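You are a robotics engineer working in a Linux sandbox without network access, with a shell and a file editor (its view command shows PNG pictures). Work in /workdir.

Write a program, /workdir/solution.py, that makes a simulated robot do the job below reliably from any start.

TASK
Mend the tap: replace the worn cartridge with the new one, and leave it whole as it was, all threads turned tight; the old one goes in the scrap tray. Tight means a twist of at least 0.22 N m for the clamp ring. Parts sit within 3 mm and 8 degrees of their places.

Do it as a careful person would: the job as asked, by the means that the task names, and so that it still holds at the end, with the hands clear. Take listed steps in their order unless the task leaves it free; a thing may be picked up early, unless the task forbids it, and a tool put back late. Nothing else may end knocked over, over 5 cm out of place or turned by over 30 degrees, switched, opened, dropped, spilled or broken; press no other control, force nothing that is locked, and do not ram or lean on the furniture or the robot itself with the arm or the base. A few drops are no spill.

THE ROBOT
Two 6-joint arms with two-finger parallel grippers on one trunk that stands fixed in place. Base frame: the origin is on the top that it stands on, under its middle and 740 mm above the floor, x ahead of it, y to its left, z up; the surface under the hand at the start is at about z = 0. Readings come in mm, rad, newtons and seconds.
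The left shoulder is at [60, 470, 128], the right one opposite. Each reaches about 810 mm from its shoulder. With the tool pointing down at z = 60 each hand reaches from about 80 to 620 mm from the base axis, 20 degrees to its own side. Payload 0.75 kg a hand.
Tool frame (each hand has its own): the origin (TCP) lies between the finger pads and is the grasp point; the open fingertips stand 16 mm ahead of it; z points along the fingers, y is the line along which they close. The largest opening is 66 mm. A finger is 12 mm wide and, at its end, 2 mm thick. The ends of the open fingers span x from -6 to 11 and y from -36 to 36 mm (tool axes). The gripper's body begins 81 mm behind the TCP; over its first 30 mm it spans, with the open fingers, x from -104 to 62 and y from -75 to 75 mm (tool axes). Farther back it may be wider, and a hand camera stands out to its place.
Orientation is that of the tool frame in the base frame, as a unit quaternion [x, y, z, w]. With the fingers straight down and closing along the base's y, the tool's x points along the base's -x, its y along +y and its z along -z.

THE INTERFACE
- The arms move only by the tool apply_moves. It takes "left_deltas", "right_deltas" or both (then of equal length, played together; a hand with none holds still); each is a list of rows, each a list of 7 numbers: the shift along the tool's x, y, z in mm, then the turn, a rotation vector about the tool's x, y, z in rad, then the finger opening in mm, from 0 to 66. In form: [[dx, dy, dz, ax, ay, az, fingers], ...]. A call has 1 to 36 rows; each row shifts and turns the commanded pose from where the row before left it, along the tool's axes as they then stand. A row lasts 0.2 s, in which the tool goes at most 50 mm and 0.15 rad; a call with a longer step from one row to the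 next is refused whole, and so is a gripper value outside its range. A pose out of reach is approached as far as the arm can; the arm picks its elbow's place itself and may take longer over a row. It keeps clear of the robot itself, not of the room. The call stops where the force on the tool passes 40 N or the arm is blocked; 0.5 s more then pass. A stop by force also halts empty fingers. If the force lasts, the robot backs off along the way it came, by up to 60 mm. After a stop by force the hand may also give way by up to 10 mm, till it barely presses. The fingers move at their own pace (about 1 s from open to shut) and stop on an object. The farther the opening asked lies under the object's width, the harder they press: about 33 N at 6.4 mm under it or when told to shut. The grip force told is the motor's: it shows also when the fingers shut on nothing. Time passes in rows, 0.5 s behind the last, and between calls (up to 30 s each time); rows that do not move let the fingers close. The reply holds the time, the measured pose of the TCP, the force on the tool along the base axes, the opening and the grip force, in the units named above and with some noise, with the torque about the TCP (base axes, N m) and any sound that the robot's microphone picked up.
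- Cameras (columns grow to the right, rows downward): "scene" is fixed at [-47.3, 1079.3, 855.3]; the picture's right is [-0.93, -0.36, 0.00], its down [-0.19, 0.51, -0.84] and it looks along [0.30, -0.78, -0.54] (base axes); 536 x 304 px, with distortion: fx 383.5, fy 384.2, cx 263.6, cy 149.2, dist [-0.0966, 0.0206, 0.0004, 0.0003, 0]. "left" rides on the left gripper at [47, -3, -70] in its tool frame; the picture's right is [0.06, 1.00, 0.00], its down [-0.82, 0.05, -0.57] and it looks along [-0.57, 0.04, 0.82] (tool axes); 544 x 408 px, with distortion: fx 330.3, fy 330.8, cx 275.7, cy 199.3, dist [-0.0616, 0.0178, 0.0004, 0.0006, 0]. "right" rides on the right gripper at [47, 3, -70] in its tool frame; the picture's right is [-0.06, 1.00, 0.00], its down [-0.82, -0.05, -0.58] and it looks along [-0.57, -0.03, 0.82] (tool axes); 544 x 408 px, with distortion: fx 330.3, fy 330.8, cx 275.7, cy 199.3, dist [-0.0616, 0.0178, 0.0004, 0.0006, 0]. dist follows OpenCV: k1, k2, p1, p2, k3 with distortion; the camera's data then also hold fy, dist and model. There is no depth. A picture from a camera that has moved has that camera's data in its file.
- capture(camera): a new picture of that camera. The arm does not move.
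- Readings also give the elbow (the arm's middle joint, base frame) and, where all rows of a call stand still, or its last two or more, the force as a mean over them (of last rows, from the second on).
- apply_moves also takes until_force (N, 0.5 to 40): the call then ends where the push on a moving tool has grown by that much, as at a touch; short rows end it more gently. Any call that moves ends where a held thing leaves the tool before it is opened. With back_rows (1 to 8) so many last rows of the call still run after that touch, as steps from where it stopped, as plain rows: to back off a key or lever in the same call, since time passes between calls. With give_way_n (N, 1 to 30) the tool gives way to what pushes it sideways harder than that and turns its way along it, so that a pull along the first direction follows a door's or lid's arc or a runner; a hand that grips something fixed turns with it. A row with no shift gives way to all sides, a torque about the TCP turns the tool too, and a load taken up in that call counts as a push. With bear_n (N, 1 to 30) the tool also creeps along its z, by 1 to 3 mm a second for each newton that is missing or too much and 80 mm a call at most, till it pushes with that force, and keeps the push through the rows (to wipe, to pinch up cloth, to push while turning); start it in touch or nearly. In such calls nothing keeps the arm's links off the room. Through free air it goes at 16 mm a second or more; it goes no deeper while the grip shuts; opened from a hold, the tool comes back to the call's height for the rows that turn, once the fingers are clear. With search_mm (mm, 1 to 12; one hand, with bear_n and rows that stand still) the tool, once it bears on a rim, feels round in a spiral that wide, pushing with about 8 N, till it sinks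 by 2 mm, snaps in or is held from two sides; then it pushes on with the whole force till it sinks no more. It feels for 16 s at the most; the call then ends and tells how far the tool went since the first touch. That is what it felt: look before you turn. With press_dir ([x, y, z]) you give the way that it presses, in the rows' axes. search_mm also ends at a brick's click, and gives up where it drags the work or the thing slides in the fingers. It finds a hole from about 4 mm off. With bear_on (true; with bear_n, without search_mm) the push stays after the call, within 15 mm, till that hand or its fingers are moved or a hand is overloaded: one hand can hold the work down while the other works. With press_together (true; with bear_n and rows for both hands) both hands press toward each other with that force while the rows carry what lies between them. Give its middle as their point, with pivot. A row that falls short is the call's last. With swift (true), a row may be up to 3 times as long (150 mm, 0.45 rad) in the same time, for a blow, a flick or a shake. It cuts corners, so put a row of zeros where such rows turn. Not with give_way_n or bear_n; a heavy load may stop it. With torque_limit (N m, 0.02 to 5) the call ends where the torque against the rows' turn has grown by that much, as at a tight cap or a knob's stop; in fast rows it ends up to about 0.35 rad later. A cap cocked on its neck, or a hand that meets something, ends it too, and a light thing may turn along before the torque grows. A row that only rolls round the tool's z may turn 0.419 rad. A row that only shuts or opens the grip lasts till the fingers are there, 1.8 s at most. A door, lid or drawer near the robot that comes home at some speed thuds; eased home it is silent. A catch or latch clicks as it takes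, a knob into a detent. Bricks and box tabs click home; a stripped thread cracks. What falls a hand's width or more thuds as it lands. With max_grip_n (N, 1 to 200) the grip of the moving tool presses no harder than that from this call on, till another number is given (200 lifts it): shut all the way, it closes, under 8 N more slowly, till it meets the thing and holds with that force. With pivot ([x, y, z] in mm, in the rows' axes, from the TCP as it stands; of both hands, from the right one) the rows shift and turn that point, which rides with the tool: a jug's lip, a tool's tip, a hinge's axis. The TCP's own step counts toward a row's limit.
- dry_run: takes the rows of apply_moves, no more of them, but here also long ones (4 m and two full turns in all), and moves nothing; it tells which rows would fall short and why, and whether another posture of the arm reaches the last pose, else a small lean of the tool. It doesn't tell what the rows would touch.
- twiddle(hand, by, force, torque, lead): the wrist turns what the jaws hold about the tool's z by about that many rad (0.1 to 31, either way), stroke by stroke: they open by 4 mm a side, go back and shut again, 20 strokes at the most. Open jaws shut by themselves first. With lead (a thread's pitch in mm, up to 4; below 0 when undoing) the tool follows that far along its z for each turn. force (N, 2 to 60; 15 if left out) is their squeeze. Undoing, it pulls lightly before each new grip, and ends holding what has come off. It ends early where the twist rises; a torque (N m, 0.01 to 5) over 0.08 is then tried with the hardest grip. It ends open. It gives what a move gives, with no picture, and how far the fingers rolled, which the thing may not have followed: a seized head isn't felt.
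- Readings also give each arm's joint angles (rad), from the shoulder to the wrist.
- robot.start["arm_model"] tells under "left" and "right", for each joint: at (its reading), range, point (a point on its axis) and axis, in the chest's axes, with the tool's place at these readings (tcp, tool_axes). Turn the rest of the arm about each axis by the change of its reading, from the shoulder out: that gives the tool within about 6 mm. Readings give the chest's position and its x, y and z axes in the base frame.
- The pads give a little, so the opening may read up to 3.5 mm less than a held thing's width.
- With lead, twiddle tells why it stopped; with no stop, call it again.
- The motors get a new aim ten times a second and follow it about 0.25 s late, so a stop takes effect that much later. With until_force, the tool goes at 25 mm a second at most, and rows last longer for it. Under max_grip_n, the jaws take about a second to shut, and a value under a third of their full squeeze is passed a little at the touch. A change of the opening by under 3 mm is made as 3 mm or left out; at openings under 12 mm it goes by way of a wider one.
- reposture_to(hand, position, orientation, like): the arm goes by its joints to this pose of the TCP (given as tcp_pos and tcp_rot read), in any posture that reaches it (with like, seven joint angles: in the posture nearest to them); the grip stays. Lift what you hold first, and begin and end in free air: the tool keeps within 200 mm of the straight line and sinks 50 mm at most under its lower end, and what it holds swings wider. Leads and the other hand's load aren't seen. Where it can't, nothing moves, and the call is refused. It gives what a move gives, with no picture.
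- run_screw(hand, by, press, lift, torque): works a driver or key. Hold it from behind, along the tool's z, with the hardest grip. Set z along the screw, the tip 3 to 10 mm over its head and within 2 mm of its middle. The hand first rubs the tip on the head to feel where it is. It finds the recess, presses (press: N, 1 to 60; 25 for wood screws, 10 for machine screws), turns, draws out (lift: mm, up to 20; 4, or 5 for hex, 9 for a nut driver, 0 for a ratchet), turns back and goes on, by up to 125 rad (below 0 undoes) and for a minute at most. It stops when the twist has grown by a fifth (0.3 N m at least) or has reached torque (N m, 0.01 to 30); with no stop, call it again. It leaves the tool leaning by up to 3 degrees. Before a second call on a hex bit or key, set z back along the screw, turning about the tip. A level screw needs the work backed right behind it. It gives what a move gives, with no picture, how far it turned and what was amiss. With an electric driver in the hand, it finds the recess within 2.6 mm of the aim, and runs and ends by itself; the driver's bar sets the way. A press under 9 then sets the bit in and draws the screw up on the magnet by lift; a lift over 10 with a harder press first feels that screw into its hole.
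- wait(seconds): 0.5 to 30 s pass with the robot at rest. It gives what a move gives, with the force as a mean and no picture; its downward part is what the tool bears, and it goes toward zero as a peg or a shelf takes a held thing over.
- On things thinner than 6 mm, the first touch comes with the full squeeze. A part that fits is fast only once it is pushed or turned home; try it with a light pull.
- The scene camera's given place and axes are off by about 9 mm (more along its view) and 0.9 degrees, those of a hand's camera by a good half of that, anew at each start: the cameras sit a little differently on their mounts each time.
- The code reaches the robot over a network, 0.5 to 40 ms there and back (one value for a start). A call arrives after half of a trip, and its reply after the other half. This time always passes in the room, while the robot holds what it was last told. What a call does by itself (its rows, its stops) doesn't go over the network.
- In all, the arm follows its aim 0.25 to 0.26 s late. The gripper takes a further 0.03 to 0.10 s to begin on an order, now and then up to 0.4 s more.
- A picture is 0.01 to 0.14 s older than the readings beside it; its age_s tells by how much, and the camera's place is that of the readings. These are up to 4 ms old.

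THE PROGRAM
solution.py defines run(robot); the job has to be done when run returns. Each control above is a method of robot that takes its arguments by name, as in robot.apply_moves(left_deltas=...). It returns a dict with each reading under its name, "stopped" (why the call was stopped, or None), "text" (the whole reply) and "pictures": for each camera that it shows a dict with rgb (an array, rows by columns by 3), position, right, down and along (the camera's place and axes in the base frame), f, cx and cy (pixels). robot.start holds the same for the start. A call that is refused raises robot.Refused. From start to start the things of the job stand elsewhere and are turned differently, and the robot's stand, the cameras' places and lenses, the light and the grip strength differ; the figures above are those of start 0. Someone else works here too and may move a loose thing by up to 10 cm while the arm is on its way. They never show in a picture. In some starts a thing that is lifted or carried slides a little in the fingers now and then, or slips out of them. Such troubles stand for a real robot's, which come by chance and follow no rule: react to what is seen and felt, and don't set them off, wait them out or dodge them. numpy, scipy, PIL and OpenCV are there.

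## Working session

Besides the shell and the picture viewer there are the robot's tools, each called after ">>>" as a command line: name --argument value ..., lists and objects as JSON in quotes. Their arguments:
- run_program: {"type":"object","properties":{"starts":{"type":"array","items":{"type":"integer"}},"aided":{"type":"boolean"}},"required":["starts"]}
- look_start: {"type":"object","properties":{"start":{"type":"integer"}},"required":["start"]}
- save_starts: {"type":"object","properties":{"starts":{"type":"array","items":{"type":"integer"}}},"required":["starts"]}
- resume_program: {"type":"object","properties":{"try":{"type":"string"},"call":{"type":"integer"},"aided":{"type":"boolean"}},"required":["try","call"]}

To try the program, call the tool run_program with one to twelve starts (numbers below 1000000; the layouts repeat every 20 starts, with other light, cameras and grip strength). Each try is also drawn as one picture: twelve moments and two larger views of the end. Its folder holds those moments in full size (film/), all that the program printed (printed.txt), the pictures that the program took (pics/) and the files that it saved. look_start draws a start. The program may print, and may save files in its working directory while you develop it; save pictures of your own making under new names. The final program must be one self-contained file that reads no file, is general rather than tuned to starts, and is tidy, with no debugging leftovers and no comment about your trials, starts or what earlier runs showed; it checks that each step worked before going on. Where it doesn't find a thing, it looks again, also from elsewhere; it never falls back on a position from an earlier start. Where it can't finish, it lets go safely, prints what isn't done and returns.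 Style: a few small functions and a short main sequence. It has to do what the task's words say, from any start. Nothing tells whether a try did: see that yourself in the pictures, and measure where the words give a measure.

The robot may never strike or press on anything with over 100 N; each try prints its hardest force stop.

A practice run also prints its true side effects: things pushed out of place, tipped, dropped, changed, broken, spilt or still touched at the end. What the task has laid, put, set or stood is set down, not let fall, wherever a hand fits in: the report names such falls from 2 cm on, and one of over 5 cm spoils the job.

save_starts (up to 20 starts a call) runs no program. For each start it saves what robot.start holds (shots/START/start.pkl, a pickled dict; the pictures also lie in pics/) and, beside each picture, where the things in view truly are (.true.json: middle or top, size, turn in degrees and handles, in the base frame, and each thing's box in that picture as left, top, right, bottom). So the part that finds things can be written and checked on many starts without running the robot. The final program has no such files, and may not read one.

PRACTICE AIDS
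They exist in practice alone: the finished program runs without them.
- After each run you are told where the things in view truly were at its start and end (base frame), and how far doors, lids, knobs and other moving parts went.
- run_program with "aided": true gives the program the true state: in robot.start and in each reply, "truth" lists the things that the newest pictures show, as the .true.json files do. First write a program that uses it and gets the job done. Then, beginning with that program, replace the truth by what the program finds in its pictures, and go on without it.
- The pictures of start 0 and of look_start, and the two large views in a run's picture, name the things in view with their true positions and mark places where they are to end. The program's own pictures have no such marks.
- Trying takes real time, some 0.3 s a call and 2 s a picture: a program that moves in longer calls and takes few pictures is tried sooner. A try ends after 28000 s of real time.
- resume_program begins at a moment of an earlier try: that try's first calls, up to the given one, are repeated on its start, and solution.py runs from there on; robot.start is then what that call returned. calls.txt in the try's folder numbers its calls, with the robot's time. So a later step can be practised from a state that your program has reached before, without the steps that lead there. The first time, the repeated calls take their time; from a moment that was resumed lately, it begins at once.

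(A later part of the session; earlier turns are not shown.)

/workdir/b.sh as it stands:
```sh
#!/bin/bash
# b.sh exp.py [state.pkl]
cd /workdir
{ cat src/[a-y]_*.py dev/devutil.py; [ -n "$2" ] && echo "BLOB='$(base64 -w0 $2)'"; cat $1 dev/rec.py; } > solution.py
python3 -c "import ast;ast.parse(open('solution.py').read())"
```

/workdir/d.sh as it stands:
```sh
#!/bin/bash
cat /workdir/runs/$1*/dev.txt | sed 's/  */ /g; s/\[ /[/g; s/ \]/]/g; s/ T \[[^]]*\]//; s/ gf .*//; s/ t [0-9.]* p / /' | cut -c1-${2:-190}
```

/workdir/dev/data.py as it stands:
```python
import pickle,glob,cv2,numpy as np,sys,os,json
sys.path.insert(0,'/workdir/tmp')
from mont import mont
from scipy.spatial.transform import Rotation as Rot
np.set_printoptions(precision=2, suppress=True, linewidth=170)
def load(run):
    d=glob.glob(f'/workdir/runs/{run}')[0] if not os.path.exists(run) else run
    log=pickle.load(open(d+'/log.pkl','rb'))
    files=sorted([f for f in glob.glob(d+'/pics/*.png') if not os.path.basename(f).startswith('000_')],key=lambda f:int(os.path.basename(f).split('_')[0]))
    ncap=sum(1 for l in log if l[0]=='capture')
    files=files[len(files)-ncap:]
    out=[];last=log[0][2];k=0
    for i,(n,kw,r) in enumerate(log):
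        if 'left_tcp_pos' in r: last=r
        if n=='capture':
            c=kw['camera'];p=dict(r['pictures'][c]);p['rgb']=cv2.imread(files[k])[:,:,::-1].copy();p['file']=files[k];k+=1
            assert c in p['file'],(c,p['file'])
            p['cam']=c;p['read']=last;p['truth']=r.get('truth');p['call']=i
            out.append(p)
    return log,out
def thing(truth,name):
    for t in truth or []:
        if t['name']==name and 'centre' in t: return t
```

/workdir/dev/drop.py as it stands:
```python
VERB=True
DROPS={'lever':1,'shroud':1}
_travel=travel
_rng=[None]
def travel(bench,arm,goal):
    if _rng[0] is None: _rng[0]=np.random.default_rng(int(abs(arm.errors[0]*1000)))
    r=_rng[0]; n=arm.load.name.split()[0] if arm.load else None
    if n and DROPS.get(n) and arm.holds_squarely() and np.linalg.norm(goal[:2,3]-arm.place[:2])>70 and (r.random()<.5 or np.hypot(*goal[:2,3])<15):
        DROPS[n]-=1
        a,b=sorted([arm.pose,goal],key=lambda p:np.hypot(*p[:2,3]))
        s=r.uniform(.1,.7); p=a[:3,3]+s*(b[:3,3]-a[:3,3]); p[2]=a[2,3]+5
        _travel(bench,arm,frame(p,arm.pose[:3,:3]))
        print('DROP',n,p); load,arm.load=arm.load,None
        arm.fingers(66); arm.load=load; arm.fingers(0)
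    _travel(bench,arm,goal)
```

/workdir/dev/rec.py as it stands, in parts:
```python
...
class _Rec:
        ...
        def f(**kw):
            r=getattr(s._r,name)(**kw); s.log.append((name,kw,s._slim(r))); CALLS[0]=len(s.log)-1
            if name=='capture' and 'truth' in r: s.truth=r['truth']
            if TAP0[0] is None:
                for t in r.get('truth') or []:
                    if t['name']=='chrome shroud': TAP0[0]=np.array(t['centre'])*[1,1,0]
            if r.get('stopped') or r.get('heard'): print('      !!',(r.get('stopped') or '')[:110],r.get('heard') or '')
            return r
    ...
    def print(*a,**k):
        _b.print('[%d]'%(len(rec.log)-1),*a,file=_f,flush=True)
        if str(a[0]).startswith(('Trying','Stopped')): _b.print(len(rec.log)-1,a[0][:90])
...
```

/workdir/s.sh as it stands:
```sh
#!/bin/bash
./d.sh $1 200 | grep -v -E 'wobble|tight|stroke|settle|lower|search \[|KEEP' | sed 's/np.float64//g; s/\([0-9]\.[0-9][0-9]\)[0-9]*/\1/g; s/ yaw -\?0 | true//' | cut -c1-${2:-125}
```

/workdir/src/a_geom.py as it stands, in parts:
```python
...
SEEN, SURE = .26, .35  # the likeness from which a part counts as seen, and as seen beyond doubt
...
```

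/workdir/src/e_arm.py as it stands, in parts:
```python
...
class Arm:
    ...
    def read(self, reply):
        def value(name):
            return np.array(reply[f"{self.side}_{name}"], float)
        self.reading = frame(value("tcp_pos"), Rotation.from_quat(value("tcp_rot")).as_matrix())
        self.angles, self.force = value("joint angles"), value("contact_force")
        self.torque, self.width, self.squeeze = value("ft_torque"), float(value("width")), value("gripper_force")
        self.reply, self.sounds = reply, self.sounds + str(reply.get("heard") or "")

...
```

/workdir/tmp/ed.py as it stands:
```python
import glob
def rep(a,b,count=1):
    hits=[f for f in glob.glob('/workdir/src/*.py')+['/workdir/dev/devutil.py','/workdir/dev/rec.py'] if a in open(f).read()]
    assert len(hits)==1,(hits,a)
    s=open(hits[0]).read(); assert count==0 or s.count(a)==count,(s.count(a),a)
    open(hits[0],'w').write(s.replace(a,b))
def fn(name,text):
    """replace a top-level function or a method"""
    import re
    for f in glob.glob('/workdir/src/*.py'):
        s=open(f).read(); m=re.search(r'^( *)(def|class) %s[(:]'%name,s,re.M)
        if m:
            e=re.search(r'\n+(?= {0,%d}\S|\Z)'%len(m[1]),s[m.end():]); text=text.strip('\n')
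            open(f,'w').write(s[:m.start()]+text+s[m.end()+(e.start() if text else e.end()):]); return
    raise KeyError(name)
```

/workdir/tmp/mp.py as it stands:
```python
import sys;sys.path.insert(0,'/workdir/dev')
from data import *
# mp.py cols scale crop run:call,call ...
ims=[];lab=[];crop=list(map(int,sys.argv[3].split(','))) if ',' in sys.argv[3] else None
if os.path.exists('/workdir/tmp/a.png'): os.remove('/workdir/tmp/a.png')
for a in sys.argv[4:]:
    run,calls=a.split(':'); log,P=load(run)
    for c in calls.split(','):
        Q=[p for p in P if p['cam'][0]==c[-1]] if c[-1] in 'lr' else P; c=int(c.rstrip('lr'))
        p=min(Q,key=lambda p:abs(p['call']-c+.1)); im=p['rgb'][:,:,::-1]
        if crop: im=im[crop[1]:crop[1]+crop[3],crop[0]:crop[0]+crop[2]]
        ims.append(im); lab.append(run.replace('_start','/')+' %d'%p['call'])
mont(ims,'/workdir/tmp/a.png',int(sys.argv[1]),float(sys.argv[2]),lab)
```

>>> run_program --starts '[177,304,312,215,276,237,225,269,217,200,229,258]' --aided true

```text
start 177: the program ran to its end; ended at 750 s after 449 calls; force stops 0; side effects: none; picture: runs/060_start177/film.png
truly, at the start (base frame, mm): new cartridge middle [140.0, -182.0, 33.0], turned -96.0 degrees; tap lever middle [220.0, 50.0, 157.0], turned -90.0 degrees; chrome shroud middle [250.0, 50.0, 115.0], turned -90.0 degrees; scrap tray top [292.0, -161.0, 4.0], turned -64.0 degrees; scrap tray middle [292.0, -161.0, 13.0], turned -64.0 degrees; leaflet middle [528.0, 250.0, 133.0], turned -105.0 degrees
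truly, at the end (base frame, mm): tap lever middle [220.0, 51.0, 157.0], turned -91.0 degrees; chrome shroud middle [250.0, 50.0, 115.0], turned -91.0 degrees; worn cartridge middle [286.0, -161.0, 37.0], turned -90.0 degrees; scrap tray top [292.0, -161.0, 4.0], turned -64.0 degrees; scrap tray middle [292.0, -161.0, 13.0], turned -64.0 degrees; leaflet middle [528.0, 250.0, 133.0], turned -105.0 degrees

start 304: the program ran to its end; ended at 787 s after 480 calls; force stops 0; side effects: none; picture: runs/060_start304/film.png
truly, at the start (base frame, mm): new cartridge middle [386.0, -22.0, 33.0], turned -117.0 degrees; tap lever middle [170.0, 100.0, 157.0], turned -90.0 degrees; chrome shroud middle [200.0, 100.0, 115.0], turned -90.0 degrees; scrap tray top [179.0, -80.0, 4.0], turned 32.0 degrees; leaflet middle [408.0, 370.0, 133.0], turned -99.0 degrees
truly, at the end (base frame, mm): tap lever middle [170.0, 100.0, 157.0], turned -89.0 degrees; chrome shroud middle [200.0, 100.0, 115.0], turned -92.0 degrees; worn cartridge middle [182.0, -84.0, 37.0], turned -91.0 degrees; scrap tray top [179.0, -80.0, 4.0], turned 32.0 degrees; leaflet middle [408.0, 370.0, 133.0], turned -99.0 degrees; scrap tray middle [179.0, -80.0, 13.0], turned 32.0 degrees
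147 Trying again: the ring is slipping from the fingers.

start 312: the program ran to its end; ended at 676 s after 416 calls; force stops 0; side effects: none; picture: runs/060_start312/film.png
truly, at the start (base frame, mm): new cartridge middle [72.0, 73.0, 33.0], turned -47.0 degrees; tap lever middle [270.0, 100.0, 157.0], turned -90.0 degrees; chrome shroud middle [300.0, 100.0, 115.0], turned -90.0 degrees; scrap tray top [166.0, -187.0, 4.0], turned -70.0 degrees; leaflet middle [466.0, 373.0, 133.0], turned -82.0 degrees; scrap tray middle [166.0, -187.0, 13.0], turned -70.0 degrees
truly, at the end (base frame, mm): tap lever middle [270.0, 100.0, 157.0], turned -89.0 degrees; chrome shroud middle [300.0, 100.0, 115.0], turned -90.0 degrees; worn cartridge middle [165.0, -186.0, 37.0], turned -89.0 degrees; scrap tray top [166.0, -187.0, 4.0], turned -70.0 degrees; scrap tray middle [166.0, -187.0, 13.0], turned -70.0 degrees; leaflet middle [466.0, 373.0, 133.0], turned -82.0 degrees

start 215: the program ran to its end; ended at 776 s after 456 calls; force stops 0; side effects: none; picture: runs/060_start215/film.png
truly, at the start (base frame, mm): new cartridge middle [245.0, -54.0, 33.0], turned -175.0 degrees; tap lever middle [220.0, 100.0, 157.0], turned -90.0 degrees; chrome shroud middle [250.0, 100.0, 115.0], turned -90.0 degrees; scrap tray top [89.0, -135.0, 4.0], turned -100.0 degrees; leaflet middle [448.0, 249.0, 133.0], turned -91.0 degrees; scrap tray middle [89.0, -135.0, 13.0], turned -100.0 degrees
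truly, at the end (base frame, mm): tap lever middle [220.0, 100.0, 157.0], turned -88.0 degrees; chrome shroud middle [250.0, 100.0, 115.0], turned -90.0 degrees; worn cartridge middle [90.0, -137.0, 37.0], turned -59.0 degrees; scrap tray top [89.0, -135.0, 4.0], turned -100.0 degrees; leaflet middle [448.0, 249.0, 133.0], turned -91.0 degrees; scrap tray middle [89.0, -135.0, 13.0], turned -100.0 degrees

start 276: the program ran to its end; ended at 763 s after 448 calls; force stops 0; side effects: none; picture: runs/060_start276/film.png
truly, at the start (base frame, mm): new cartridge middle [153.0, -130.0, 33.0], turned -9.0 degrees; tap lever middle [320.0, 100.0, 157.0], turned -90.0 degrees; chrome shroud middle [350.0, 100.0, 115.0], turned -90.0 degrees; scrap tray top [297.0, -129.0, 4.0], turned -146.0 degrees; scrap tray middle [297.0, -129.0, 13.0], turned -146.0 degrees; leaflet middle [527.0, 296.0, 133.0], turned -93.0 degrees
truly, at the end (base frame, mm): tap lever middle [320.0, 100.0, 157.0], turned -89.0 degrees; chrome shroud middle [350.0, 100.0, 115.0], turned -90.0 degrees; worn cartridge middle [298.0, -129.0, 37.0], turned -90.0 degrees; scrap tray top [297.0, -129.0, 4.0], turned -146.0 degrees; scrap tray middle [297.0, -129.0, 13.0], turned -146.0 degrees; leaflet middle [527.0, 296.0, 133.0], turned -93.0 degrees

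start 237: the program ran to its end; ended at 744 s after 460 calls; force stops 0; side effects: none; picture: runs/060_start237/film.png
truly, at the start (base frame, mm): new cartridge middle [140.0, -182.0, 33.0], turned -96.0 degrees; tap lever middle [220.0, 50.0, 157.0], turned -90.0 degrees; chrome shroud middle [250.0, 50.0, 115.0], turned -90.0 degrees; scrap tray top [292.0, -161.0, 4.0], turned -64.0 degrees; scrap tray middle [292.0, -161.0, 13.0], turned -64.0 degrees; leaflet middle [528.0, 250.0, 133.0], turned -105.0 degrees
truly, at the end (base frame, mm): tap lever middle [220.0, 50.0, 157.0], turned -90.0 degrees; chrome shroud middle [250.0, 50.0, 115.0], turned -92.0 degrees; worn cartridge middle [289.0, -161.0, 37.0], turned -89.0 degrees; scrap tray top [292.0, -161.0, 4.0], turned -64.0 degrees; scrap tray middle [292.0, -161.0, 13.0], turned -64.0 degrees; leaflet middle [528.0, 250.0, 133.0], turned -105.0 degrees
259 Trying again: the new cartridge is slipping from the fingers.

start 225: the program ran to its end; ended at 739 s after 440 calls; force stops 0; side effects: none; picture: runs/060_start225/film.png
truly, at the start (base frame, mm): new cartridge middle [224.0, 34.0, 33.0], turned -104.0 degrees; tap lever middle [320.0, 100.0, 157.0], turned -90.0 degrees; chrome shroud middle [350.0, 100.0, 115.0], turned -90.0 degrees; scrap tray top [322.0, -135.0, 4.0], turned 174.0 degrees; scrap tray middle [322.0, -135.0, 13.0], turned 174.0 degrees; leaflet middle [604.0, 371.0, 133.0], turned -96.0 degrees
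truly, at the end (base frame, mm): tap lever middle [320.0, 99.0, 158.0], turned -88.0 degrees; chrome shroud middle [350.0, 100.0, 115.0], turned -91.0 degrees; worn cartridge middle [320.0, -139.0, 37.0], turned -90.0 degrees; scrap tray top [322.0, -135.0, 4.0], turned 174.0 degrees; scrap tray middle [322.0, -135.0, 13.0], turned 174.0 degrees

start 269: the program ran to its end; ended at 701 s after 423 calls; force stops 0; side effects: none; picture: runs/060_start269/film.png
truly, at the start (base frame, mm): new cartridge middle [172.0, -9.0, 33.0], turned 156.0 degrees; tap lever middle [320.0, 100.0, 157.0], turned -90.0 degrees; chrome shroud middle [350.0, 100.0, 115.0], turned -90.0 degrees; scrap tray top [293.0, -173.0, 4.0], turned 176.0 degrees; scrap tray middle [293.0, -173.0, 13.0], turned 176.0 degrees; leaflet middle [683.0, 272.0, 133.0], turned -92.0 degrees
truly, at the end (base frame, mm): tap lever middle [320.0, 100.0, 157.0], turned -90.0 degrees; chrome shroud middle [350.0, 100.0, 115.0], turned -91.0 degrees; worn cartridge middle [292.0, -176.0, 37.0], turned -90.0 degrees; scrap tray top [293.0, -173.0, 4.0], turned 176.0 degrees; scrap tray middle [293.0, -173.0, 13.0], turned 176.0 degrees

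start 217: the program ran to its end; ended at 730 s after 446 calls; force stops 0; side effects: none; picture: runs/060_start217/film.png
truly, at the start (base frame, mm): new cartridge middle [140.0, -182.0, 33.0], turned -96.0 degrees; tap lever middle [220.0, 50.0, 157.0], turned -90.0 degrees; chrome shroud middle [250.0, 50.0, 115.0], turned -90.0 degrees; scrap tray top [292.0, -161.0, 4.0], turned -64.0 degrees; scrap tray middle [292.0, -161.0, 13.0], turned -64.0 degrees; leaflet middle [528.0, 250.0, 133.0], turned -105.0 degrees
truly, at the end (base frame, mm): tap lever middle [220.0, 51.0, 157.0], turned -91.0 degrees; chrome shroud middle [250.0, 50.0, 115.0], turned -91.0 degrees; worn cartridge middle [288.0, -160.0, 37.0], turned -89.0 degrees; scrap tray top [292.0, -161.0, 4.0], turned -64.0 degrees; scrap tray middle [292.0, -161.0, 13.0], turned -64.0 degrees; leaflet middle [528.0, 250.0, 133.0], turned -105.0 degrees

start 200: the program ran to its end; ended at 759 s after 456 calls; force stops 0; side effects: none; picture: runs/060_start200/film.png
truly, at the start (base frame, mm): new cartridge middle [324.0, -30.0, 33.0], turned 45.0 degrees; tap lever middle [320.0, 100.0, 157.0], turned -90.0 degrees; chrome shroud middle [350.0, 100.0, 115.0], turned -90.0 degrees; scrap tray top [197.0, -61.0, 4.0], turned -176.0 degrees; scrap tray middle [197.0, -61.0, 13.0], turned -176.0 degrees; leaflet middle [562.0, 222.0, 133.0], turned -95.0 degrees
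truly, at the end (base frame, mm): tap lever middle [320.0, 100.0, 157.0], turned -89.0 degrees; chrome shroud middle [350.0, 100.0, 115.0], turned -90.0 degrees; worn cartridge middle [204.0, -65.0, 37.0], turned -90.0 degrees; scrap tray top [197.0, -61.0, 4.0], turned -176.0 degrees; scrap tray middle [197.0, -61.0, 13.0], turned -176.0 degrees; leaflet middle [562.0, 222.0, 133.0], turned -95.0 degrees

start 229: the program ran to its end; ended at 675 s after 407 calls; force stops 0; side effects: none; picture: runs/060_start229/film.png
truly, at the start (base frame, mm): new cartridge middle [172.0, -9.0, 33.0], turned 156.0 degrees; tap lever middle [320.0, 100.0, 157.0], turned -90.0 degrees; chrome shroud middle [350.0, 100.0, 115.0], turned -90.0 degrees; scrap tray top [293.0, -173.0, 4.0], turned 176.0 degrees; scrap tray middle [293.0, -173.0, 13.0], turned 176.0 degrees; leaflet middle [683.0, 271.0, 133.0], turned -92.0 degrees
truly, at the end (base frame, mm): tap lever middle [320.0, 99.0, 158.0], turned -88.0 degrees; chrome shroud middle [350.0, 100.0, 115.0], turned -89.0 degrees; worn cartridge middle [291.0, -176.0, 37.0], turned -89.0 degrees; scrap tray top [293.0, -173.0, 4.0], turned 176.0 degrees; scrap tray middle [293.0, -173.0, 13.0], turned 176.0 degrees

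start 258: the program ran to its end; ended at 717 s after 425 calls; force stops 0; side effects: none; picture: runs/060_start258/film.png
truly, at the start (base frame, mm): new cartridge middle [251.0, -19.0, 33.0], turned -36.0 degrees; tap lever middle [220.0, 100.0, 157.0], turned -90.0 degrees; chrome shroud middle [250.0, 100.0, 115.0], turned -90.0 degrees; scrap tray top [186.0, -130.0, 4.0], turned -59.0 degrees; scrap tray middle [186.0, -130.0, 13.0], turned -59.0 degrees; leaflet middle [470.0, 373.0, 133.0], turned -77.0 degrees
truly, at the end (base frame, mm): tap lever middle [220.0, 101.0, 157.0], turned -91.0 degrees; chrome shroud middle [250.0, 100.0, 115.0], turned -91.0 degrees; worn cartridge middle [187.0, -135.0, 37.0], turned -89.0 degrees; scrap tray top [186.0, -130.0, 4.0], turned -59.0 degrees; scrap tray middle [186.0, -130.0, 13.0], turned -59.0 degrees; leaflet middle [470.0, 373.0, 133.0], turned -77.0 degrees
```

```bash
cd /workdir; cat > tmp/marg.py <<'EOF'
import re,glob,sys,numpy as np,collections
R=collections.defaultdict(list)
for d in sorted(sum([glob.glob('/workdir/runs/%s_*'%t) for t in sys.argv[1:]],[])):
    n=d.split('start')[-1]; T=open(d+'/dev.txt').read(); pl=''
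    for l in T.split('\n'):
        m=re.match(r'\[(\d+)\] +(locate|held) (\w+) [lr] (\S+) \[(.*?)\]',l)
        if m:
            z=np.array(m[5].split(),float); R[(m[2],m[3],'tap' if np.hypot(*z[:2])<15 and z[2]<150 else 'off')].append((float(m[4]),n+':'+m[1]))
        m=re.match(r'\[(\d+)\] +key \[(.*)\]',l)
        if m: R[('key',)].append((np.diff(np.sort(np.array(m[2].split(),float)))[-1],n+':'+m[1]))
        m=re.match(r'\[(\d+)\] find_tap left (\S+)',l)
        if m: R[('find_tap',)].append((float(m[2]),n+':'+m[1]))
        m=re.match(r'\[(\d+)\] blue .* (\S+)$',l)
        if m: R[('blue',)].append((float(m[2]),n+':'+m[1]))
        m=re.match(r'\[(\d+)\] +ground (\w+) (\d+) (\d+)',l)
        if m: R[('ground',m[2])].append((.15*int(m[4])+5-int(m[3]),n+':'+m[1]))
        if ' plate ' in l: pl+='.'
        if ' learn ' in l: pl=pl[:-1]+'+'
    print(n,pl,re.findall(r'\[(\d+)\] mount',T),'tray',''.join(x[0] for x in re.findall(r'tray (True|False)',T)),'tight',re.findall(r'tight (\S+)',T)[-1:],'wob',T.count('wobble'))
for k in sorted(R):
    L=sorted(R[k]); print(*k,len(L),'med %.2f'%np.median([x[0] for x in L]),' '.join('%.2f(%s)'%x if i<3 else '%.2f'%x[0] for i,x in enumerate(L[:7])))
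EOF
python3 tmp/marg.py 060
```

```text
177 ++..+++++++.+ ['2', '4'] tray TTT tight ['0.45'] wob 13
200 +++.++..+...++.+.+ ['2', '4'] tray TTT tight ['0.52'] wob 12
215 ++.+++..+++.+ ['2', '4'] tray TTT tight ['0.48'] wob 18
217 +++++++++++.+ ['2', '4'] tray TTT tight ['0.45'] wob 12
225 ++.++++.+++.+ ['2', '4'] tray TTT tight ['0.45'] wob 14
229 ++.++++++++.+ ['2', '4'] tray TTT tight ['0.39'] wob 12
237 ++.++++.+++++ ['2', '4'] tray TTT tight ['0.46'] wob 12
258 ++.+...++++.+ ['2', '4'] tray TTT tight ['0.59'] wob 20
269 ++..+++++++.+ ['2', '4'] tray TTT tight ['0.55'] wob 14
276 ++.+...++++.+ ['2', '4'] tray TTT tight ['0.51'] wob 14
304 ++.++++++++.+ ['2', '4'] tray TTT tight ['0.44'] wob 16
312 +++++++++++.+ ['2', '4'] tray TTT tight ['0.50'] wob 13
blue 13 med 0.34 0.20(225:50) 0.29(215:46) 0.29(229:49) 0.31 0.33 0.33 0.34
find_tap 12 med 0.55 0.43(304:5) 0.46(215:5) 0.48(177:5) 0.51 0.53 0.54 0.56
ground red 24 med 21.57 15.05(200:217) 16.25(312:218) 16.85(258:211) 18.95 19.55 19.70 20.00
ground table 114 med 16.93 -15.30(200:250) 5.00(177:61) 5.00(215:63) 5.00 5.00 5.00 5.00
held lever off 85 med 0.48 0.32(304:60) 0.41(304:62) 0.42(304:66) 0.43 0.43 0.43 0.43
held lever tap 33 med 0.48 0.42(217:58) 0.43(217:420) 0.44(269:397) 0.45 0.45 0.45 0.45
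held new off 49 med 0.52 0.36(276:238) 0.36(276:249) 0.42(200:248) 0.42 0.43 0.44 0.44
held new tap 57 med 0.53 0.37(200:292) 0.40(200:290) 0.42(200:288) 0.42 0.46 0.47 0.47
held ring off 72 med 0.52 0.43(269:279) 0.46(269:150) 0.47(258:154) 0.47 0.48 0.48 0.48
held ring tap 56 med 0.46 0.36(304:162) 0.40(258:279) 0.41(217:315) 0.41 0.41 0.41 0.43
held shroud off 81 med 0.53 0.39(237:85) 0.41(237:87) 0.48(217:367) 0.48 0.48 0.49 0.49
held shroud tap 61 med 0.49 0.38(229:346) 0.38(258:359) 0.39(312:351) 0.40 0.40 0.41 0.41
held worn off 84 med 0.44 0.38(304:198) 0.40(177:209) 0.40(215:217) 0.40 0.40 0.41 0.41
held worn tap 31 med 0.42 0.24(304:194) 0.35(304:196) 0.37(225:185) 0.37 0.38 0.39 0.40
key 20 med 2.42 2.01(177:256) 2.07(225:236) 2.15(200:231) 2.16 2.23 2.32 2.33
locate lever off 36 med 0.51 0.41(269:382) 0.43(177:405) 0.43(217:409) 0.43 0.43 0.44 0.44
locate lever tap 36 med 0.47 0.42(269:417) 0.43(269:60) 0.44(177:443) 0.44 0.45 0.45 0.45
locate new off 81 med 0.48 0.38(215:251) 0.38(258:224) 0.39(215:225) 0.39 0.40 0.40 0.40
locate new tap 12 med 0.55 0.49(215:302) 0.51(200:302) 0.53(276:292) 0.54 0.55 0.55 0.55
locate ring off 36 med 0.56 0.49(312:274) 0.50(269:274) 0.51(269:271) 0.51 0.52 0.53 0.53
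locate ring tap 38 med 0.53 0.31(304:160) 0.42(304:153) 0.44(269:143) 0.46 0.47 0.48 0.48
locate shroud off 37 med 0.51 0.38(304:392) 0.40(177:351) 0.40(258:338) 0.41 0.42 0.46 0.46
locate shroud tap 36 med 0.46 0.39(215:408) 0.40(217:401) 0.40(276:398) 0.41 0.42 0.42 0.43
locate worn off 36 med 0.48 0.43(200:200) 0.43(269:196) 0.45(200:203) 0.45 0.45 0.45 0.45
locate worn tap 24 med 0.49 0.40(258:168) 0.45(200:169) 0.45(217:165) 0.45 0.46 0.46 0.47
```

```bash
cd /workdir; for r in 200 258 276; do grep ' plate ' runs/060_start$r/dev.txt | awk '{printf "%s%s/%s/%s ", $1,$3,$4,$5}'; echo; done; grep -h '\] blue' runs/0[3-6]*/dev.txt | awk '{printf "%.2f\n",$NF}' | sort -n | head -30 | tr '\n' ' '; echo; grep -A1 '\] blue' runs/060_start225/dev.txt | cut -c1-100;  ./s.sh 060_start304 | awk -F'[][]' '$2>=186 && $2<=197'; python3 tmp/mp.py 4 .6 - 060_start304:194,160 060_start200:250,33,35,38 060_start258:18,21
```

```text
[7]211/211/2 [9]204/205/4 [11]118/119/2 [13]121/136/2 [15]201/203/3 [17]242/242/3 [19]212/217/1 [21]166/167/1 [26]233/234/2 [28]19/37/0 [31]154/156/0 [33]108/109/1 [35]162/165/2 [38]233/233/2 [41]110/111/1 [44]209/209/2 [46]95/97/0 [48]214/215/3 
[7]268/268/4 [9]202/202/4 [11]121/139/2 [13]118/118/2 [17]95/95/1 [21]96/96/1 [25]98/98/1 [27]198/200/2 [31]229/229/2 [33]141/141/3 [36]227/227/2 [38]57/61/0 [40]213/213/2 
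[7]270/270/4 [9]204/204/4 [12]89/94/3 [15]120/120/2 [19]81/81/2 [23]86/86/2 [27]73/73/2 [29]184/187/2 [33]237/237/3 [35]113/113/2 [38]222/222/2 [41]81/84/1 [43]209/209/2 
0.12 0.15 0.20 0.26 0.26 0.27 0.28 0.29 0.29 0.29 0.29 0.29 0.29 0.30 0.30 0.30 0.31 0.31 0.31 0.31 0.32 0.32 0.32 0.32 0.32 0.32 0.33 0.33 0.33 0.33 
[50] blue [-132.11  -70.9     0.  ] 52.816795349121094 30.765913009643555 0.19879512111025305
[50] blue [-126.24  -71.91    0.  ] 69.953369140625 33.54647445678711 0.4036777097160074
[50] KEEP 50
[192] locate worn l 0.49 [-0.5 -0.7 92.6] tilt [-1.3 2.4] ERR [-0.8 -0.3 -0.2] tilt 3 
[194] held worn l 0.24 [-0.4 0.6 86.9] tilt [2.4 1.9] ERR [1.5 0.7 -5.8] yaw 3 | true tilt 2 hand [2.8 -0.7 67.]
[195] lift l [2.21 -0.25 185.84] tilt [1.64 0.68] yaw -0.1 F [-0.1 -2.4 -6.2] w 7.9
[196] held worn l 0.35 [-1.1 0.3 124.7] tilt [-1.4 0.3] ERR [-0.5 0.4 -0.1] tilt 2 hand [2.6 -1.2 61.2]
```

View /workdir/tmp/a.png

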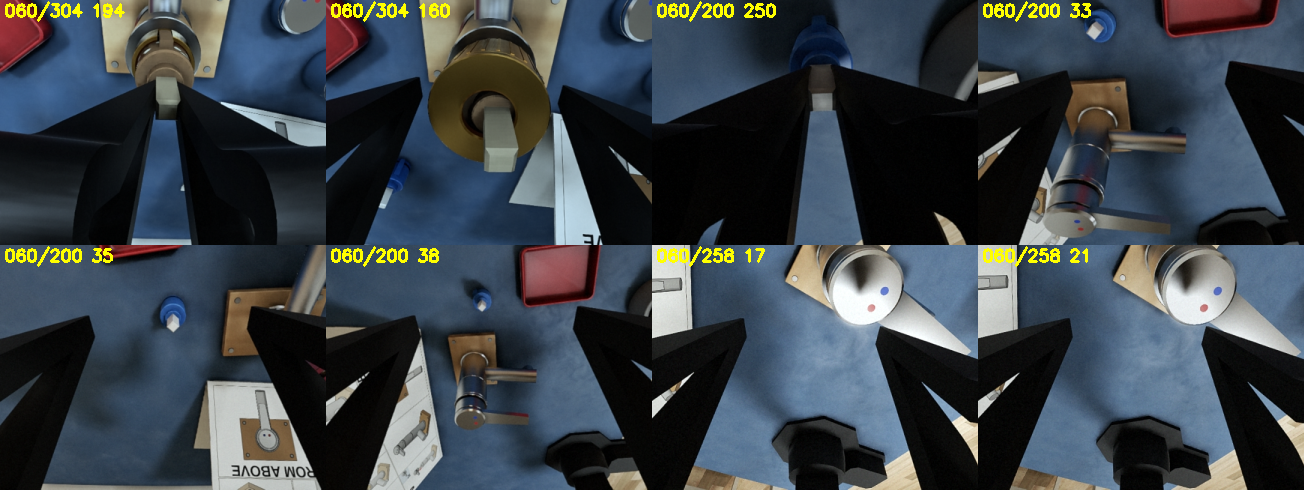

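```bash
cd /workdir; python3 -c "
import pickle
for r in (258,217):
  L=pickle.load(open('runs/060_start%d/log.pkl'%r,'rb'))
  for i in (12,14,16,18): print(r,i,L[i][2].get('left_joint angles'),[l[:150] for l in L[i][2]['text'].split('\n') if 'reach' in l])
"; cd tmp; python3 -c "
from ed import *
rep('(50, 70, 215, -180)','(50, 70, 215, -170)')
rep('''score)  #DEV
            if score > SEEN:''','''score)  #DEV
            if score > part.found:''')
"; cd ..; sed -i "s/^DROPS=.*/DROPS={'ring':1,'shroud':1,'new':1}/" dev/drop.py; ./b.sh dev/drop.py
```

```text
258 12 [1.23, 0.257, 0.0, 1.241, 0.042, 1.62, 1.244] []
258 14 [1.012, 0.133, 0.0, 1.456, 0.033, 1.555, 3.058] ['left hand out of reach, approached as far as the arm can: row 16 (row 16: joint 6 at its end (1 is at the shoulder); short by 6.0 mm and 0.14 rad)']
258 16 [1.004, 0.133, 0.0, 1.456, 0.042, 1.557, 3.06] ['left hand out of reach, approached as far as the arm can: row 1 (row 1: joint 6 at its end (1 is at the shoulder); short by 5.0 mm and 0.14 rad)']
258 18 [1.0, 0.133, 0.0, 1.456, 0.042, 1.557, 3.06] ['left hand out of reach, approached as far as the arm can: row 1 (row 1: joint 6 at its end (1 is at the shoulder); short by 2.0 mm and 0.122 rad)']
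217 12 None []
217 14 None []
217 16 None []
217 18 None []
```

>>> run_program --starts '[201,202,203,204,205,206,207,208,210,211]' --aided true

```text
start 201: the program ran to its end; ended at 1119 s after 641 calls; force stops 0; side effects: none; picture: runs/061_start201/film.png
truly, at the start (base frame, mm): new cartridge middle [292.0, -30.0, 33.0], turned 141.0 degrees; tap lever middle [270.0, 100.0, 157.0], turned -90.0 degrees; chrome shroud middle [300.0, 100.0, 115.0], turned -90.0 degrees; scrap tray top [145.0, -19.0, 4.0], turned -69.0 degrees; leaflet middle [630.0, 228.0, 133.0], turned -93.0 degrees; scrap tray middle [145.0, -19.0, 13.0], turned -69.0 degrees
truly, at the end (base frame, mm): tap lever middle [270.0, 100.0, 157.0], turned -90.0 degrees; chrome shroud middle [300.0, 100.0, 115.0], turned -135.0 degrees; worn cartridge middle [144.0, -17.0, 37.0], turned -119.0 degrees; scrap tray top [145.0, -19.0, 4.0], turned -69.0 degrees; scrap tray middle [145.0, -19.0, 13.0], turned -69.0 degrees
143 Trying again: the ring is slipping from the fingers.
295 Trying again: the new cartridge is slipping from the fingers.
421 Trying again: the shroud is slipping from the fingers.
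456 Trying again: the hand does not get to the shroud.
466 Trying again: the shroud is no longer where it was.
593 Trying again: the lever is slipping from the fingers.

start 202: the program ran to its end; ended at 1745 s after 532 calls; force stops 0; side effects: none; picture: runs/061_start202/film.png
truly, at the start (base frame, mm): new cartridge middle [171.0, -132.0, 33.0], turned 35.0 degrees; tap lever middle [170.0, 0.0, 157.0], turned -90.0 degrees; chrome shroud middle [200.0, 0.0, 115.0], turned -90.0 degrees; scrap tray top [117.0, -246.0, 4.0], turned 43.0 degrees; leaflet middle [474.0, 275.0, 133.0], turned -77.0 degrees; scrap tray middle [117.0, -246.0, 13.0], turned 43.0 degrees
truly, at the end (base frame, mm): new cartridge middle [171.0, -132.0, 33.0], turned 35.0 degrees; tap lever middle [163.0, 132.0, 18.0], turned -90.0 degrees; clamp ring middle [200.0, 7.0, 141.0], turned -176.0 degrees; chrome shroud middle [142.0, 213.0, 23.0], turned -89.0 degrees; worn cartridge middle [198.0, 0.0, 125.0], turned -90.0 degrees; scrap tray top [117.0, -246.0, 4.0], turned 43.0 degrees; scrap tray middle [117.0, -246.0, 13.0], turned 43.0 degrees; leaflet middle [559.0, 274.0, 133.0], turned -90.0 degrees
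148 Trying again: the ring is slipping from the fingers.
187 Trying again: the left hand does not find the ring.
236 Trying again: the right hand does not find the ring.
284 Trying again: the left hand does not find the ring.
333 Trying again: the right hand does not find the ring.
381 Trying again: the left hand does not find the ring.
432 Trying again: the right hand does not find the ring.
478 Trying again: the left hand does not find the ring.
529 Trying again: the right hand does not find the ring.
529 Stopped, as the ring could not be brought to its place. Not done:

start 203: the program ran to its end; ended at 1234 s after 674 calls; force stops 0; side effects: none; picture: runs/061_start203/film.png
truly, at the start (base frame, mm): new cartridge middle [306.0, -58.0, 33.0], turned 61.0 degrees; tap lever middle [320.0, 100.0, 157.0], turned -90.0 degrees; chrome shroud middle [350.0, 100.0, 115.0], turned -90.0 degrees; scrap tray top [186.0, -111.0, 4.0], turned 44.0 degrees; scrap tray middle [186.0, -111.0, 13.0], turned 44.0 degrees; leaflet middle [567.0, 270.0, 133.0], turned -79.0 degrees
truly, at the end (base frame, mm): tap lever middle [320.0, 99.0, 158.0], turned -88.0 degrees; chrome shroud middle [350.0, 100.0, 115.0], turned -166.0 degrees; worn cartridge middle [185.0, -113.0, 37.0], turned -89.0 degrees; scrap tray top [183.0, -112.0, 4.0], turned 45.0 degrees; scrap tray middle [183.0, -112.0, 13.0], turned 45.0 degrees; leaflet middle [568.0, 270.0, 133.0], turned -79.0 degrees
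90 Trying again: the shroud is slipping from the fingers.
124 Trying again: the lever stood too close to the shroud.
220 Trying again: the ring is slipping from the fingers.
355 Trying again: the new cartridge is slipping from the fingers.
401 Trying again: the right arm did not get there: it fell short.
407 Trying again: the right arm did not get there: it fell short.
413 Trying again: the right arm did not get there: it fell short.
419 Trying again: the right arm did not get there: it fell short.

start 204: the program ran to its end; ended at 1076 s after 599 calls; force stops 1, the hardest at 48 N; side effects: none; picture: runs/061_start204/film.png
truly, at the start (base frame, mm): new cartridge middle [386.0, -22.0, 33.0], turned -117.0 degrees; tap lever middle [170.0, 100.0, 157.0], turned -90.0 degrees; chrome shroud middle [200.0, 100.0, 115.0], turned -90.0 degrees; scrap tray top [179.0, -80.0, 4.0], turned 32.0 degrees; leaflet middle [408.0, 370.0, 133.0], turned -99.0 degrees
truly, at the end (base frame, mm): new cartridge middle [199.0, 100.0, 125.0], turned -89.0 degrees; tap lever middle [139.0, 228.0, 18.0], turned -90.0 degrees; clamp ring middle [136.0, 363.0, 21.0], turned 137.0 degrees; chrome shroud middle [227.0, 305.0, 23.0], turned -90.0 degrees; worn cartridge middle [179.0, -70.0, 37.0], turned -91.0 degrees; scrap tray top [181.0, -68.0, 4.0], turned 30.0 degrees; scrap tray middle [181.0, -68.0, 13.0], turned 30.0 degrees; leaflet middle [554.0, 404.0, 133.0], turned -75.0 degrees
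279 Trying again: the new cartridge is slipping from the fingers.
340 Trying again: the left hand does not find the new cartridge.
400 Trying again: the hand does not get to the new cartridge.
438 Trying again: the right arm did not get there: it fell short.
540 Trying again: the ring is slipping from the fingers.
552 Trying again: the left arm did not get there: it fell short.
563 Trying again: the left arm did not get there: it fell short.
574 Trying again: the left arm did not get there: it fell short.
585 Trying again: the left arm did not get there: it fell short.
596 Trying again: the left arm did not get there: it fell short.
596 Stopped, as the left arm did not get there: it fell short. Not done:

start 205: the program ran to its end; ended at 1112 s after 644 calls; force stops 0; side effects: none; picture: runs/061_start205/film.png
truly, at the start (base frame, mm): new cartridge middle [224.0, 34.0, 33.0], turned -104.0 degrees; tap lever middle [320.0, 100.0, 157.0], turned -90.0 degrees; chrome shroud middle [350.0, 100.0, 115.0], turned -90.0 degrees; scrap tray top [322.0, -135.0, 4.0], turned 174.0 degrees; leaflet middle [604.0, 371.0, 133.0], turned -96.0 degrees
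truly, at the end (base frame, mm): tap lever middle [320.0, 100.0, 157.0], turned -90.0 degrees; chrome shroud middle [350.0, 100.0, 115.0], turned 68.0 degrees; worn cartridge middle [320.0, -142.0, 37.0], turned -88.0 degrees; scrap tray top [323.0, -139.0, 4.0], turned 176.0 degrees; scrap tray middle [323.0, -139.0, 13.0], turned 176.0 degrees
91 Trying again: the shroud is slipping from the fingers.
202 Trying again: the ring is slipping from the fingers.
359 Trying again: the new cartridge is slipping from the fingers.
395 Trying again: the new cartridge finds no place on the table.
408 Trying again: the new cartridge finds no place on the table.

start 206: the program ran to its end; ended at 1114 s after 635 calls; force stops 0; side effects: none; picture: runs/061_start206/film.png
truly, at the start (base frame, mm): new cartridge middle [121.0, -149.0, 33.0], turned 149.0 degrees; tap lever middle [270.0, 100.0, 157.0], turned -90.0 degrees; chrome shroud middle [300.0, 100.0, 115.0], turned -90.0 degrees; scrap tray top [253.0, -135.0, 4.0], turned 100.0 degrees; scrap tray middle [253.0, -135.0, 13.0], turned 100.0 degrees; leaflet middle [596.0, 342.0, 133.0], turned -77.0 degrees
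truly, at the end (base frame, mm): tap lever middle [270.0, 101.0, 157.0], turned -91.0 degrees; chrome shroud middle [300.0, 100.0, 115.0], turned -84.0 degrees; worn cartridge middle [253.0, -140.0, 37.0], turned -89.0 degrees; scrap tray top [253.0, -135.0, 4.0], turned 100.0 degrees; scrap tray middle [253.0, -135.0, 13.0], turned 100.0 degrees; leaflet middle [596.0, 342.0, 133.0], turned -77.0 degrees
151 Trying again: the ring is slipping from the fingers.
352 Trying again: the new cartridge is slipping from the fingers.
511 Trying again: the shroud is slipping from the fingers.

start 207: the program ran to its end; ended at 1056 s after 606 calls; force stops 0; side effects: none; picture: runs/061_start207/film.png
truly, at the start (base frame, mm): new cartridge middle [218.0, -82.0, 33.0], turned -178.0 degrees; tap lever middle [220.0, 100.0, 157.0], turned -90.0 degrees; chrome shroud middle [250.0, 100.0, 115.0], turned -90.0 degrees; scrap tray top [257.0, -230.0, 4.0], turned -122.0 degrees; scrap tray middle [257.0, -230.0, 13.0], turned -122.0 degrees; leaflet middle [486.0, 223.0, 133.0], turned -109.0 degrees
truly, at the end (base frame, mm): tap lever middle [220.0, 100.0, 157.0], turned -89.0 degrees; chrome shroud middle [250.0, 100.0, 115.0], turned -81.0 degrees; worn cartridge middle [255.0, -231.0, 37.0], turned -122.0 degrees; scrap tray top [257.0, -230.0, 4.0], turned -122.0 degrees; scrap tray middle [257.0, -230.0, 13.0], turned -122.0 degrees; leaflet middle [486.0, 223.0, 133.0], turned -109.0 degrees
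88 Trying again: the shroud is slipping from the fingers.
321 Trying again: the new cartridge is slipping from the fingers.
344 Trying again: the fingers do not close on the new cartridge.
437 Trying again: the ring is slipping from the fingers.

start 208: the program ran to its end; ended at 1048 s after 614 calls; force stops 1, the hardest at 40 N; side effects: none; picture: runs/061_start208/film.png
truly, at the start (base frame, mm): new cartridge middle [285.0, -36.0, 33.0], turned 162.0 degrees; tap lever middle [220.0, 100.0, 157.0], turned -90.0 degrees; chrome shroud middle [250.0, 100.0, 115.0], turned -90.0 degrees; scrap tray top [137.0, -86.0, 4.0], turned 25.0 degrees; scrap tray middle [137.0, -86.0, 13.0], turned 25.0 degrees; leaflet middle [480.0, 394.0, 133.0], turned -82.0 degrees
truly, at the end (base frame, mm): new cartridge middle [97.0, 93.0, 14.0], turned 25.0 degrees; tap lever middle [191.0, 228.0, 18.0], turned -89.0 degrees; clamp ring middle [223.0, 319.0, 17.0], turned 53.0 degrees; chrome shroud middle [310.0, 230.0, 23.0], turned -114.0 degrees; worn cartridge middle [138.0, -90.0, 37.0], turned -90.0 degrees; scrap tray top [136.0, -87.0, 4.0], turned 25.0 degrees; scrap tray middle [136.0, -87.0, 13.0], turned 25.0 degrees; leaflet middle [480.0, 394.0, 133.0], turned -82.0 degrees
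146 Trying again: the ring is slipping from the fingers.
183 Trying again: the hand does not get to the ring.
200 Trying again: the left arm did not get there: it fell short.
247 Trying again: the hand does not get to the shroud.
294 Trying again: the hand does not get to the shroud.
341 Trying again: the hand does not get to the shroud.
372 Trying again: the shroud stood too close to the ring.
533 Trying again: the new cartridge is slipping from the fingers.
566 Trying again: the new cartridge finds no place on the table.
576 Trying again: the new cartridge finds no place on the table.
576 Stopped, as the new cartridge finds no place on the table. Not done:

start 210: the program ran to its end; ended at 1540 s after 700 calls; force stops 0; side effects: none; picture: runs/061_start210/film.png
truly, at the start (base frame, mm): new cartridge middle [245.0, -16.0, 33.0], turned -164.0 degrees; tap lever middle [220.0, 100.0, 157.0], turned -90.0 degrees; chrome shroud middle [250.0, 100.0, 115.0], turned -90.0 degrees; scrap tray top [156.0, -208.0, 4.0], turned -62.0 degrees; leaflet middle [547.0, 250.0, 133.0], turned -94.0 degrees; scrap tray middle [156.0, -208.0, 13.0], turned -62.0 degrees
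truly, at the end (base frame, mm): new cartridge middle [349.0, 144.0, 14.0], turned -76.0 degrees; tap lever middle [189.0, 228.0, 18.0], turned -90.0 degrees; clamp ring middle [193.0, 315.0, 17.0], turned -159.0 degrees; chrome shroud middle [282.0, 295.0, 23.0], turned -90.0 degrees; worn cartridge middle [155.0, -208.0, 37.0], turned -93.0 degrees; scrap tray top [156.0, -208.0, 4.0], turned -62.0 degrees; scrap tray middle [156.0, -208.0, 13.0], turned -62.0 degrees; leaflet middle [564.0, 233.0, 133.0], turned -95.0 degrees
234 Trying again: the new cartridge is slipping from the fingers.
340 Trying again: the fingers do not close on the new cartridge.
381 Trying again: the fingers do not close on the new cartridge.
419 Trying again: the new cartridge is no longer where it was.
495 Trying again: the left hand does not find the new cartridge.
538 Trying again: the right hand does not find the new cartridge.
616 Trying again: the left hand does not find the new cartridge.
660 Trying again: the right hand does not find the new cartridge.
697 Trying again: the fingers do not close on the new cartridge.
697 Stopped, as the new cartridge could not be brought to its place. Not done:

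start 211: the program ran to its end; ended at 1390 s after 804 calls; force stops 0; side effects: none; picture: runs/061_start211/film.png
truly, at the start (base frame, mm): new cartridge middle [207.0, -163.0, 33.0], turned 180.0 degrees; tap lever middle [170.0, 0.0, 157.0], turned -90.0 degrees; chrome shroud middle [200.0, 0.0, 115.0], turned -90.0 degrees; scrap tray top [39.0, -234.0, 4.0], turned 12.0 degrees; leaflet middle [391.0, 172.0, 133.0], turned -86.0 degrees; scrap tray middle [39.0, -234.0, 13.0], turned 12.0 degrees
truly, at the end (base frame, mm): tap lever middle [170.0, 0.0, 157.0], turned -90.0 degrees; chrome shroud middle [200.0, 0.0, 115.0], turned 74.0 degrees; worn cartridge middle [41.0, -236.0, 37.0], turned -61.0 degrees; scrap tray top [39.0, -235.0, 4.0], turned 12.0 degrees; leaflet middle [414.0, 174.0, 133.0], turned -83.0 degrees; scrap tray middle [39.0, -235.0, 13.0], turned 12.0 degrees
159 Trying again: the ring is slipping from the fingers.
331 Trying again: the new cartridge is slipping from the fingers.
538 Trying again: the shroud is slipping from the fingers.
```

```bash
cd /workdir; python3 tmp/ud0.py 061 | tail -5; w(){ ./s.sh 061_start$1 ${5:-115} | awk -F'[][]' "\$2>=$2 && \$2<=$3" | grep -v -E 'room (shroud|ring|worn|new)|BRING' | head -${4:-20}; echo; }; ./d.sh 061_start208 110 | awk -F'[][]' '$2>=205 && $2<=247' | grep -E 'settle|grip|locate shroud' | head -12; echo; w 208 548 567; w 210 322 340;  w 205 384 396;
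```

```text
shroud [(0, 100), (85, 18), (170, 6)]
ring [(0, 42), (85, 41), (170, 2)]
lever [(0, 84), (85, 6), (170, 5)]
new [(0, 84), (85, 102), (170, 0)]
worn [(0, 35), (85, 0), (170, 0)]
[207] grip [-3.14 0.87] 175.0
[209] locate shroud l 0.44 [-47.4 308.8 0.] tilt [-0. 0.] ERR [1.6 0.8 0.] yaw 0 | true tilt 0 
[210] grip [-0.26 0.] 0.3
[212] locate shroud l 0.47 [-48.1 308.8 0.2] tilt [-0. 0.] ERR [0.9 0.8 0.2] yaw 0 | true tilt 0 
[217] settle 5 [-5.44 -2.71 -39.3] [-0.29 1.8 -0.42]
[218] locate shroud l 0.44 [-48.4 309. 0.] tilt [-0. 0.] ERR [0.6 1. 0.] yaw 0 | true tilt 0 
[223] settle 5 [-6.6 -2.86 -38.84] [-0.35 2.27 -0.42]
[224] locate shroud l 0.46 [-48.4 308.8 0.5] tilt [-0. 0.] ERR [0.6 0.8 0.5] yaw 0 | true tilt 0 
[229] settle 5 [-6.54 -3.06 -38.33] [-0.35 2.27 -0.42]
[230] locate shroud l 0.46 [-48.4 308.8 0.5] tilt [-0. 0.] ERR [0.6 0.8 0.5] yaw 0 | true tilt 0 
[235] settle 5 [-6.54 -3.04 -38.37] [-0.35 2.27 -0.42]
[236] locate shroud l 0.46 [-48.3 308.9 0.3] tilt [-0. 0.] ERR [0.7 0.9 0.3] yaw 0 | true tilt 0 

[551] locate new l 0.38 [-57.2 -97.7 14.7] tilt [42.7 -38.3] ERR [-2.5 0.1 2.2] yaw -79 | true tilt 90 
[553] held new l 0.35 [-52.9 -102.5 14.4] tilt [41.7 -37.2] ERR [2.1 -3.9 9.1] yaw -178 | true tilt 90 hand [-45.9 
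[553] held new l 0.37 [-66.3 -95.1 4.7] tilt [41.8 -27.2] ERR [-11.6 9.5 8.3] yaw -177 | true tilt 90 hand [-59.7 3
[556] held new l 0.24 [48.8 220.9 75.2] tilt [2.3 -4.3] ERR [-18.3 0.5 -6.6] yaw 134 | true tilt 44 hand [-56.6 0.9
[556] held new l 0.26 [48.7 221.6 76.7] tilt [3.4 -6.5] ERR [-17.9 0. -5.2] yaw 131 | true tilt 44 hand [-55.8 -0. 
[556] ground table 44 44
[558] held new l 0.17 [-158.7 76.4 70.] tilt [4.1 -5.1] ERR [-19.8 0.6 -7.9] yaw 133 | true tilt 43 hand [-59.9 1.3
[558] held new l 0.18 [-161.2 77. 58.2] tilt [2.4 -3.9] ERR [-23.3 1.9 -19.5] yaw 133 | true tilt 43 hand [-69.5 2.
[558] ground table 3 4
[560] held new l 0.21 [-162. 64.4 32.6] tilt [2.9 -3.5] ERR [-17.9 0.4 -4.1] yaw 135 | true tilt 44 hand [-54.9 1.4
[560] held new l 0.16 [-151.4 62.6 35.6] tilt [-17.5 0.5] ERR [-18.9 1. -3.2] yaw 134 | true tilt 44 hand [-44.7 2.
[560] ground table 19 19
[564] held new l 0.22 [-179.7 166. 74.5] tilt [3.9 -2.8] ERR [-17.9 0.5 -6.2] yaw 136 | true tilt 45 hand [-56.7 1.
[564] held new l 0.19 [-178. 159.3 70.5] tilt [-5.3 10.9] ERR [-21.5 1.4 -11.1] yaw 146 | true tilt 45 hand [-57.2 
[564] ground table 23 24
[566] held new l 0.17 [110.7 34.1 70.7] tilt [1.8 14.1] ERR [-2.2 -16.2 -9.8] yaw 141 | true tilt 46 hand [-62.2 4.
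[566] held new l 0.22 [102.8 33.7 74.5] tilt [16.3 16.] ERR [-1.9 -15.4 -7.5] yaw 132 | true tilt 46 hand [-61.2 -4
[566] ground table 10 10
[566] Trying again: the new cartridge finds no place on the table.

[322] search 0 new l -0.16 [66.8 226.8 0.] tilt [-0. 0.] ERR [-34.3 183.8 19.3] yaw 31 | true tilt 90 
[324] search 0 new l -0.19 [75.4 217.3 -0.] tilt [0. -0.] ERR [-25.8 174.4 19.2] yaw 27 | true tilt 90 
[326] search 90 new l 0.40 [130.8 52.3 15.1] tilt [-55.2 -15.3] ERR [-1.2 1.4 2.6] yaw 11 | true tilt 90 
[328] search 90 new l 0.20 [92.5 41.2 15.1] tilt [55.3 15.1] ERR [24.6 7.9 2.6] yaw -91 | true tilt 90 
[329] grip [3.14 1.47] 120.8
[329] room lever -7.34 [-7.34]
[332] locate new l 0.21 [90.6 41.4 15.1] tilt [55.4 14.6] ERR [22.8 7.9 2.6] yaw -15 | true tilt 90 
[335] locate new l 0.28 [94.4 42.7 15.2] tilt [55.4 14.8] ERR [26.5 9.2 2.7] yaw 76 | true tilt 90 
[339] locate new l 0.27 [94.1 42.7 15.5] tilt [55.3 14.8] ERR [26.2 9.3 3.] yaw 22 | true tilt 90 
[340] Trying again: the fingers do not close on the new cartridge.

[384] locate new r 0.32 [-96.2 -197.4 14.7] tilt [-51.7 24.6] ERR [1.7 -0.1 2.2] yaw 107 | true tilt 90 
[386] held new r 0.39 [-101.8 -198. 7.8] tilt [-49.4 27.1] ERR [-3.3 2.5 1.4] yaw 162 | true tilt 90 hand [-32.5 -2
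[389] held new r 0.03 [-90.6 -125.5 62.8] tilt [-4.3 -0.8] ERR [2.4 0.1 -5.9] yaw 132 | true tilt 9 hand [-40.9 -1.
[389] held new r 0.06 [-75. -125.5 75.1] tilt [4.3 1.5] ERR [23. 1.3 6.2] yaw 129 | true tilt 9 hand [-44.7 -1.9 25
[389] ground table 13 21
[391] held new r -0.03 [-145.9 -177.8 64.] tilt [-6.2 -4.3] ERR [0.8 1.5 2.2] yaw 131 | true tilt 10 hand [-36.4 -2
[391] held new r 0.01 [-135.4 -170. 68.] tilt [7.7 0.4] ERR [19.3 12.2 5.8] yaw 138 | true tilt 10 hand [-44. -1.6 
[391] ground table 8 9
[393] held new r 0.00 [-171.4 -96.9 68.1] tilt [-3.6 -0.3] ERR [2.8 -0.7 -1.6] yaw 133 | true tilt 10 hand [-38.1 -
[393] held new r -0.06 [-162.7 -91.8 65.6] tilt [-26.1 -2.1] ERR [-1.6 3.6 -7.1] yaw 140 | true tilt 10 hand [-44.3
[393] ground table 11 21
[395] held new r 0.00 [-162.1 -271.2 61.4] tilt [-9.1 9.3] ERR [1.4 -2. -4.9] yaw 132 | true tilt 9 hand [-44.2 -0.
[395] held new r 0.09 [-159.8 -280.7 72.7] tilt [6.4 -4.2] ERR [12.7 -19.4 6.4] yaw 129 | true tilt 9 hand [-43.7 -
[395] ground table 17 35
[395] Trying again: the new cartridge finds no place on the table.
```

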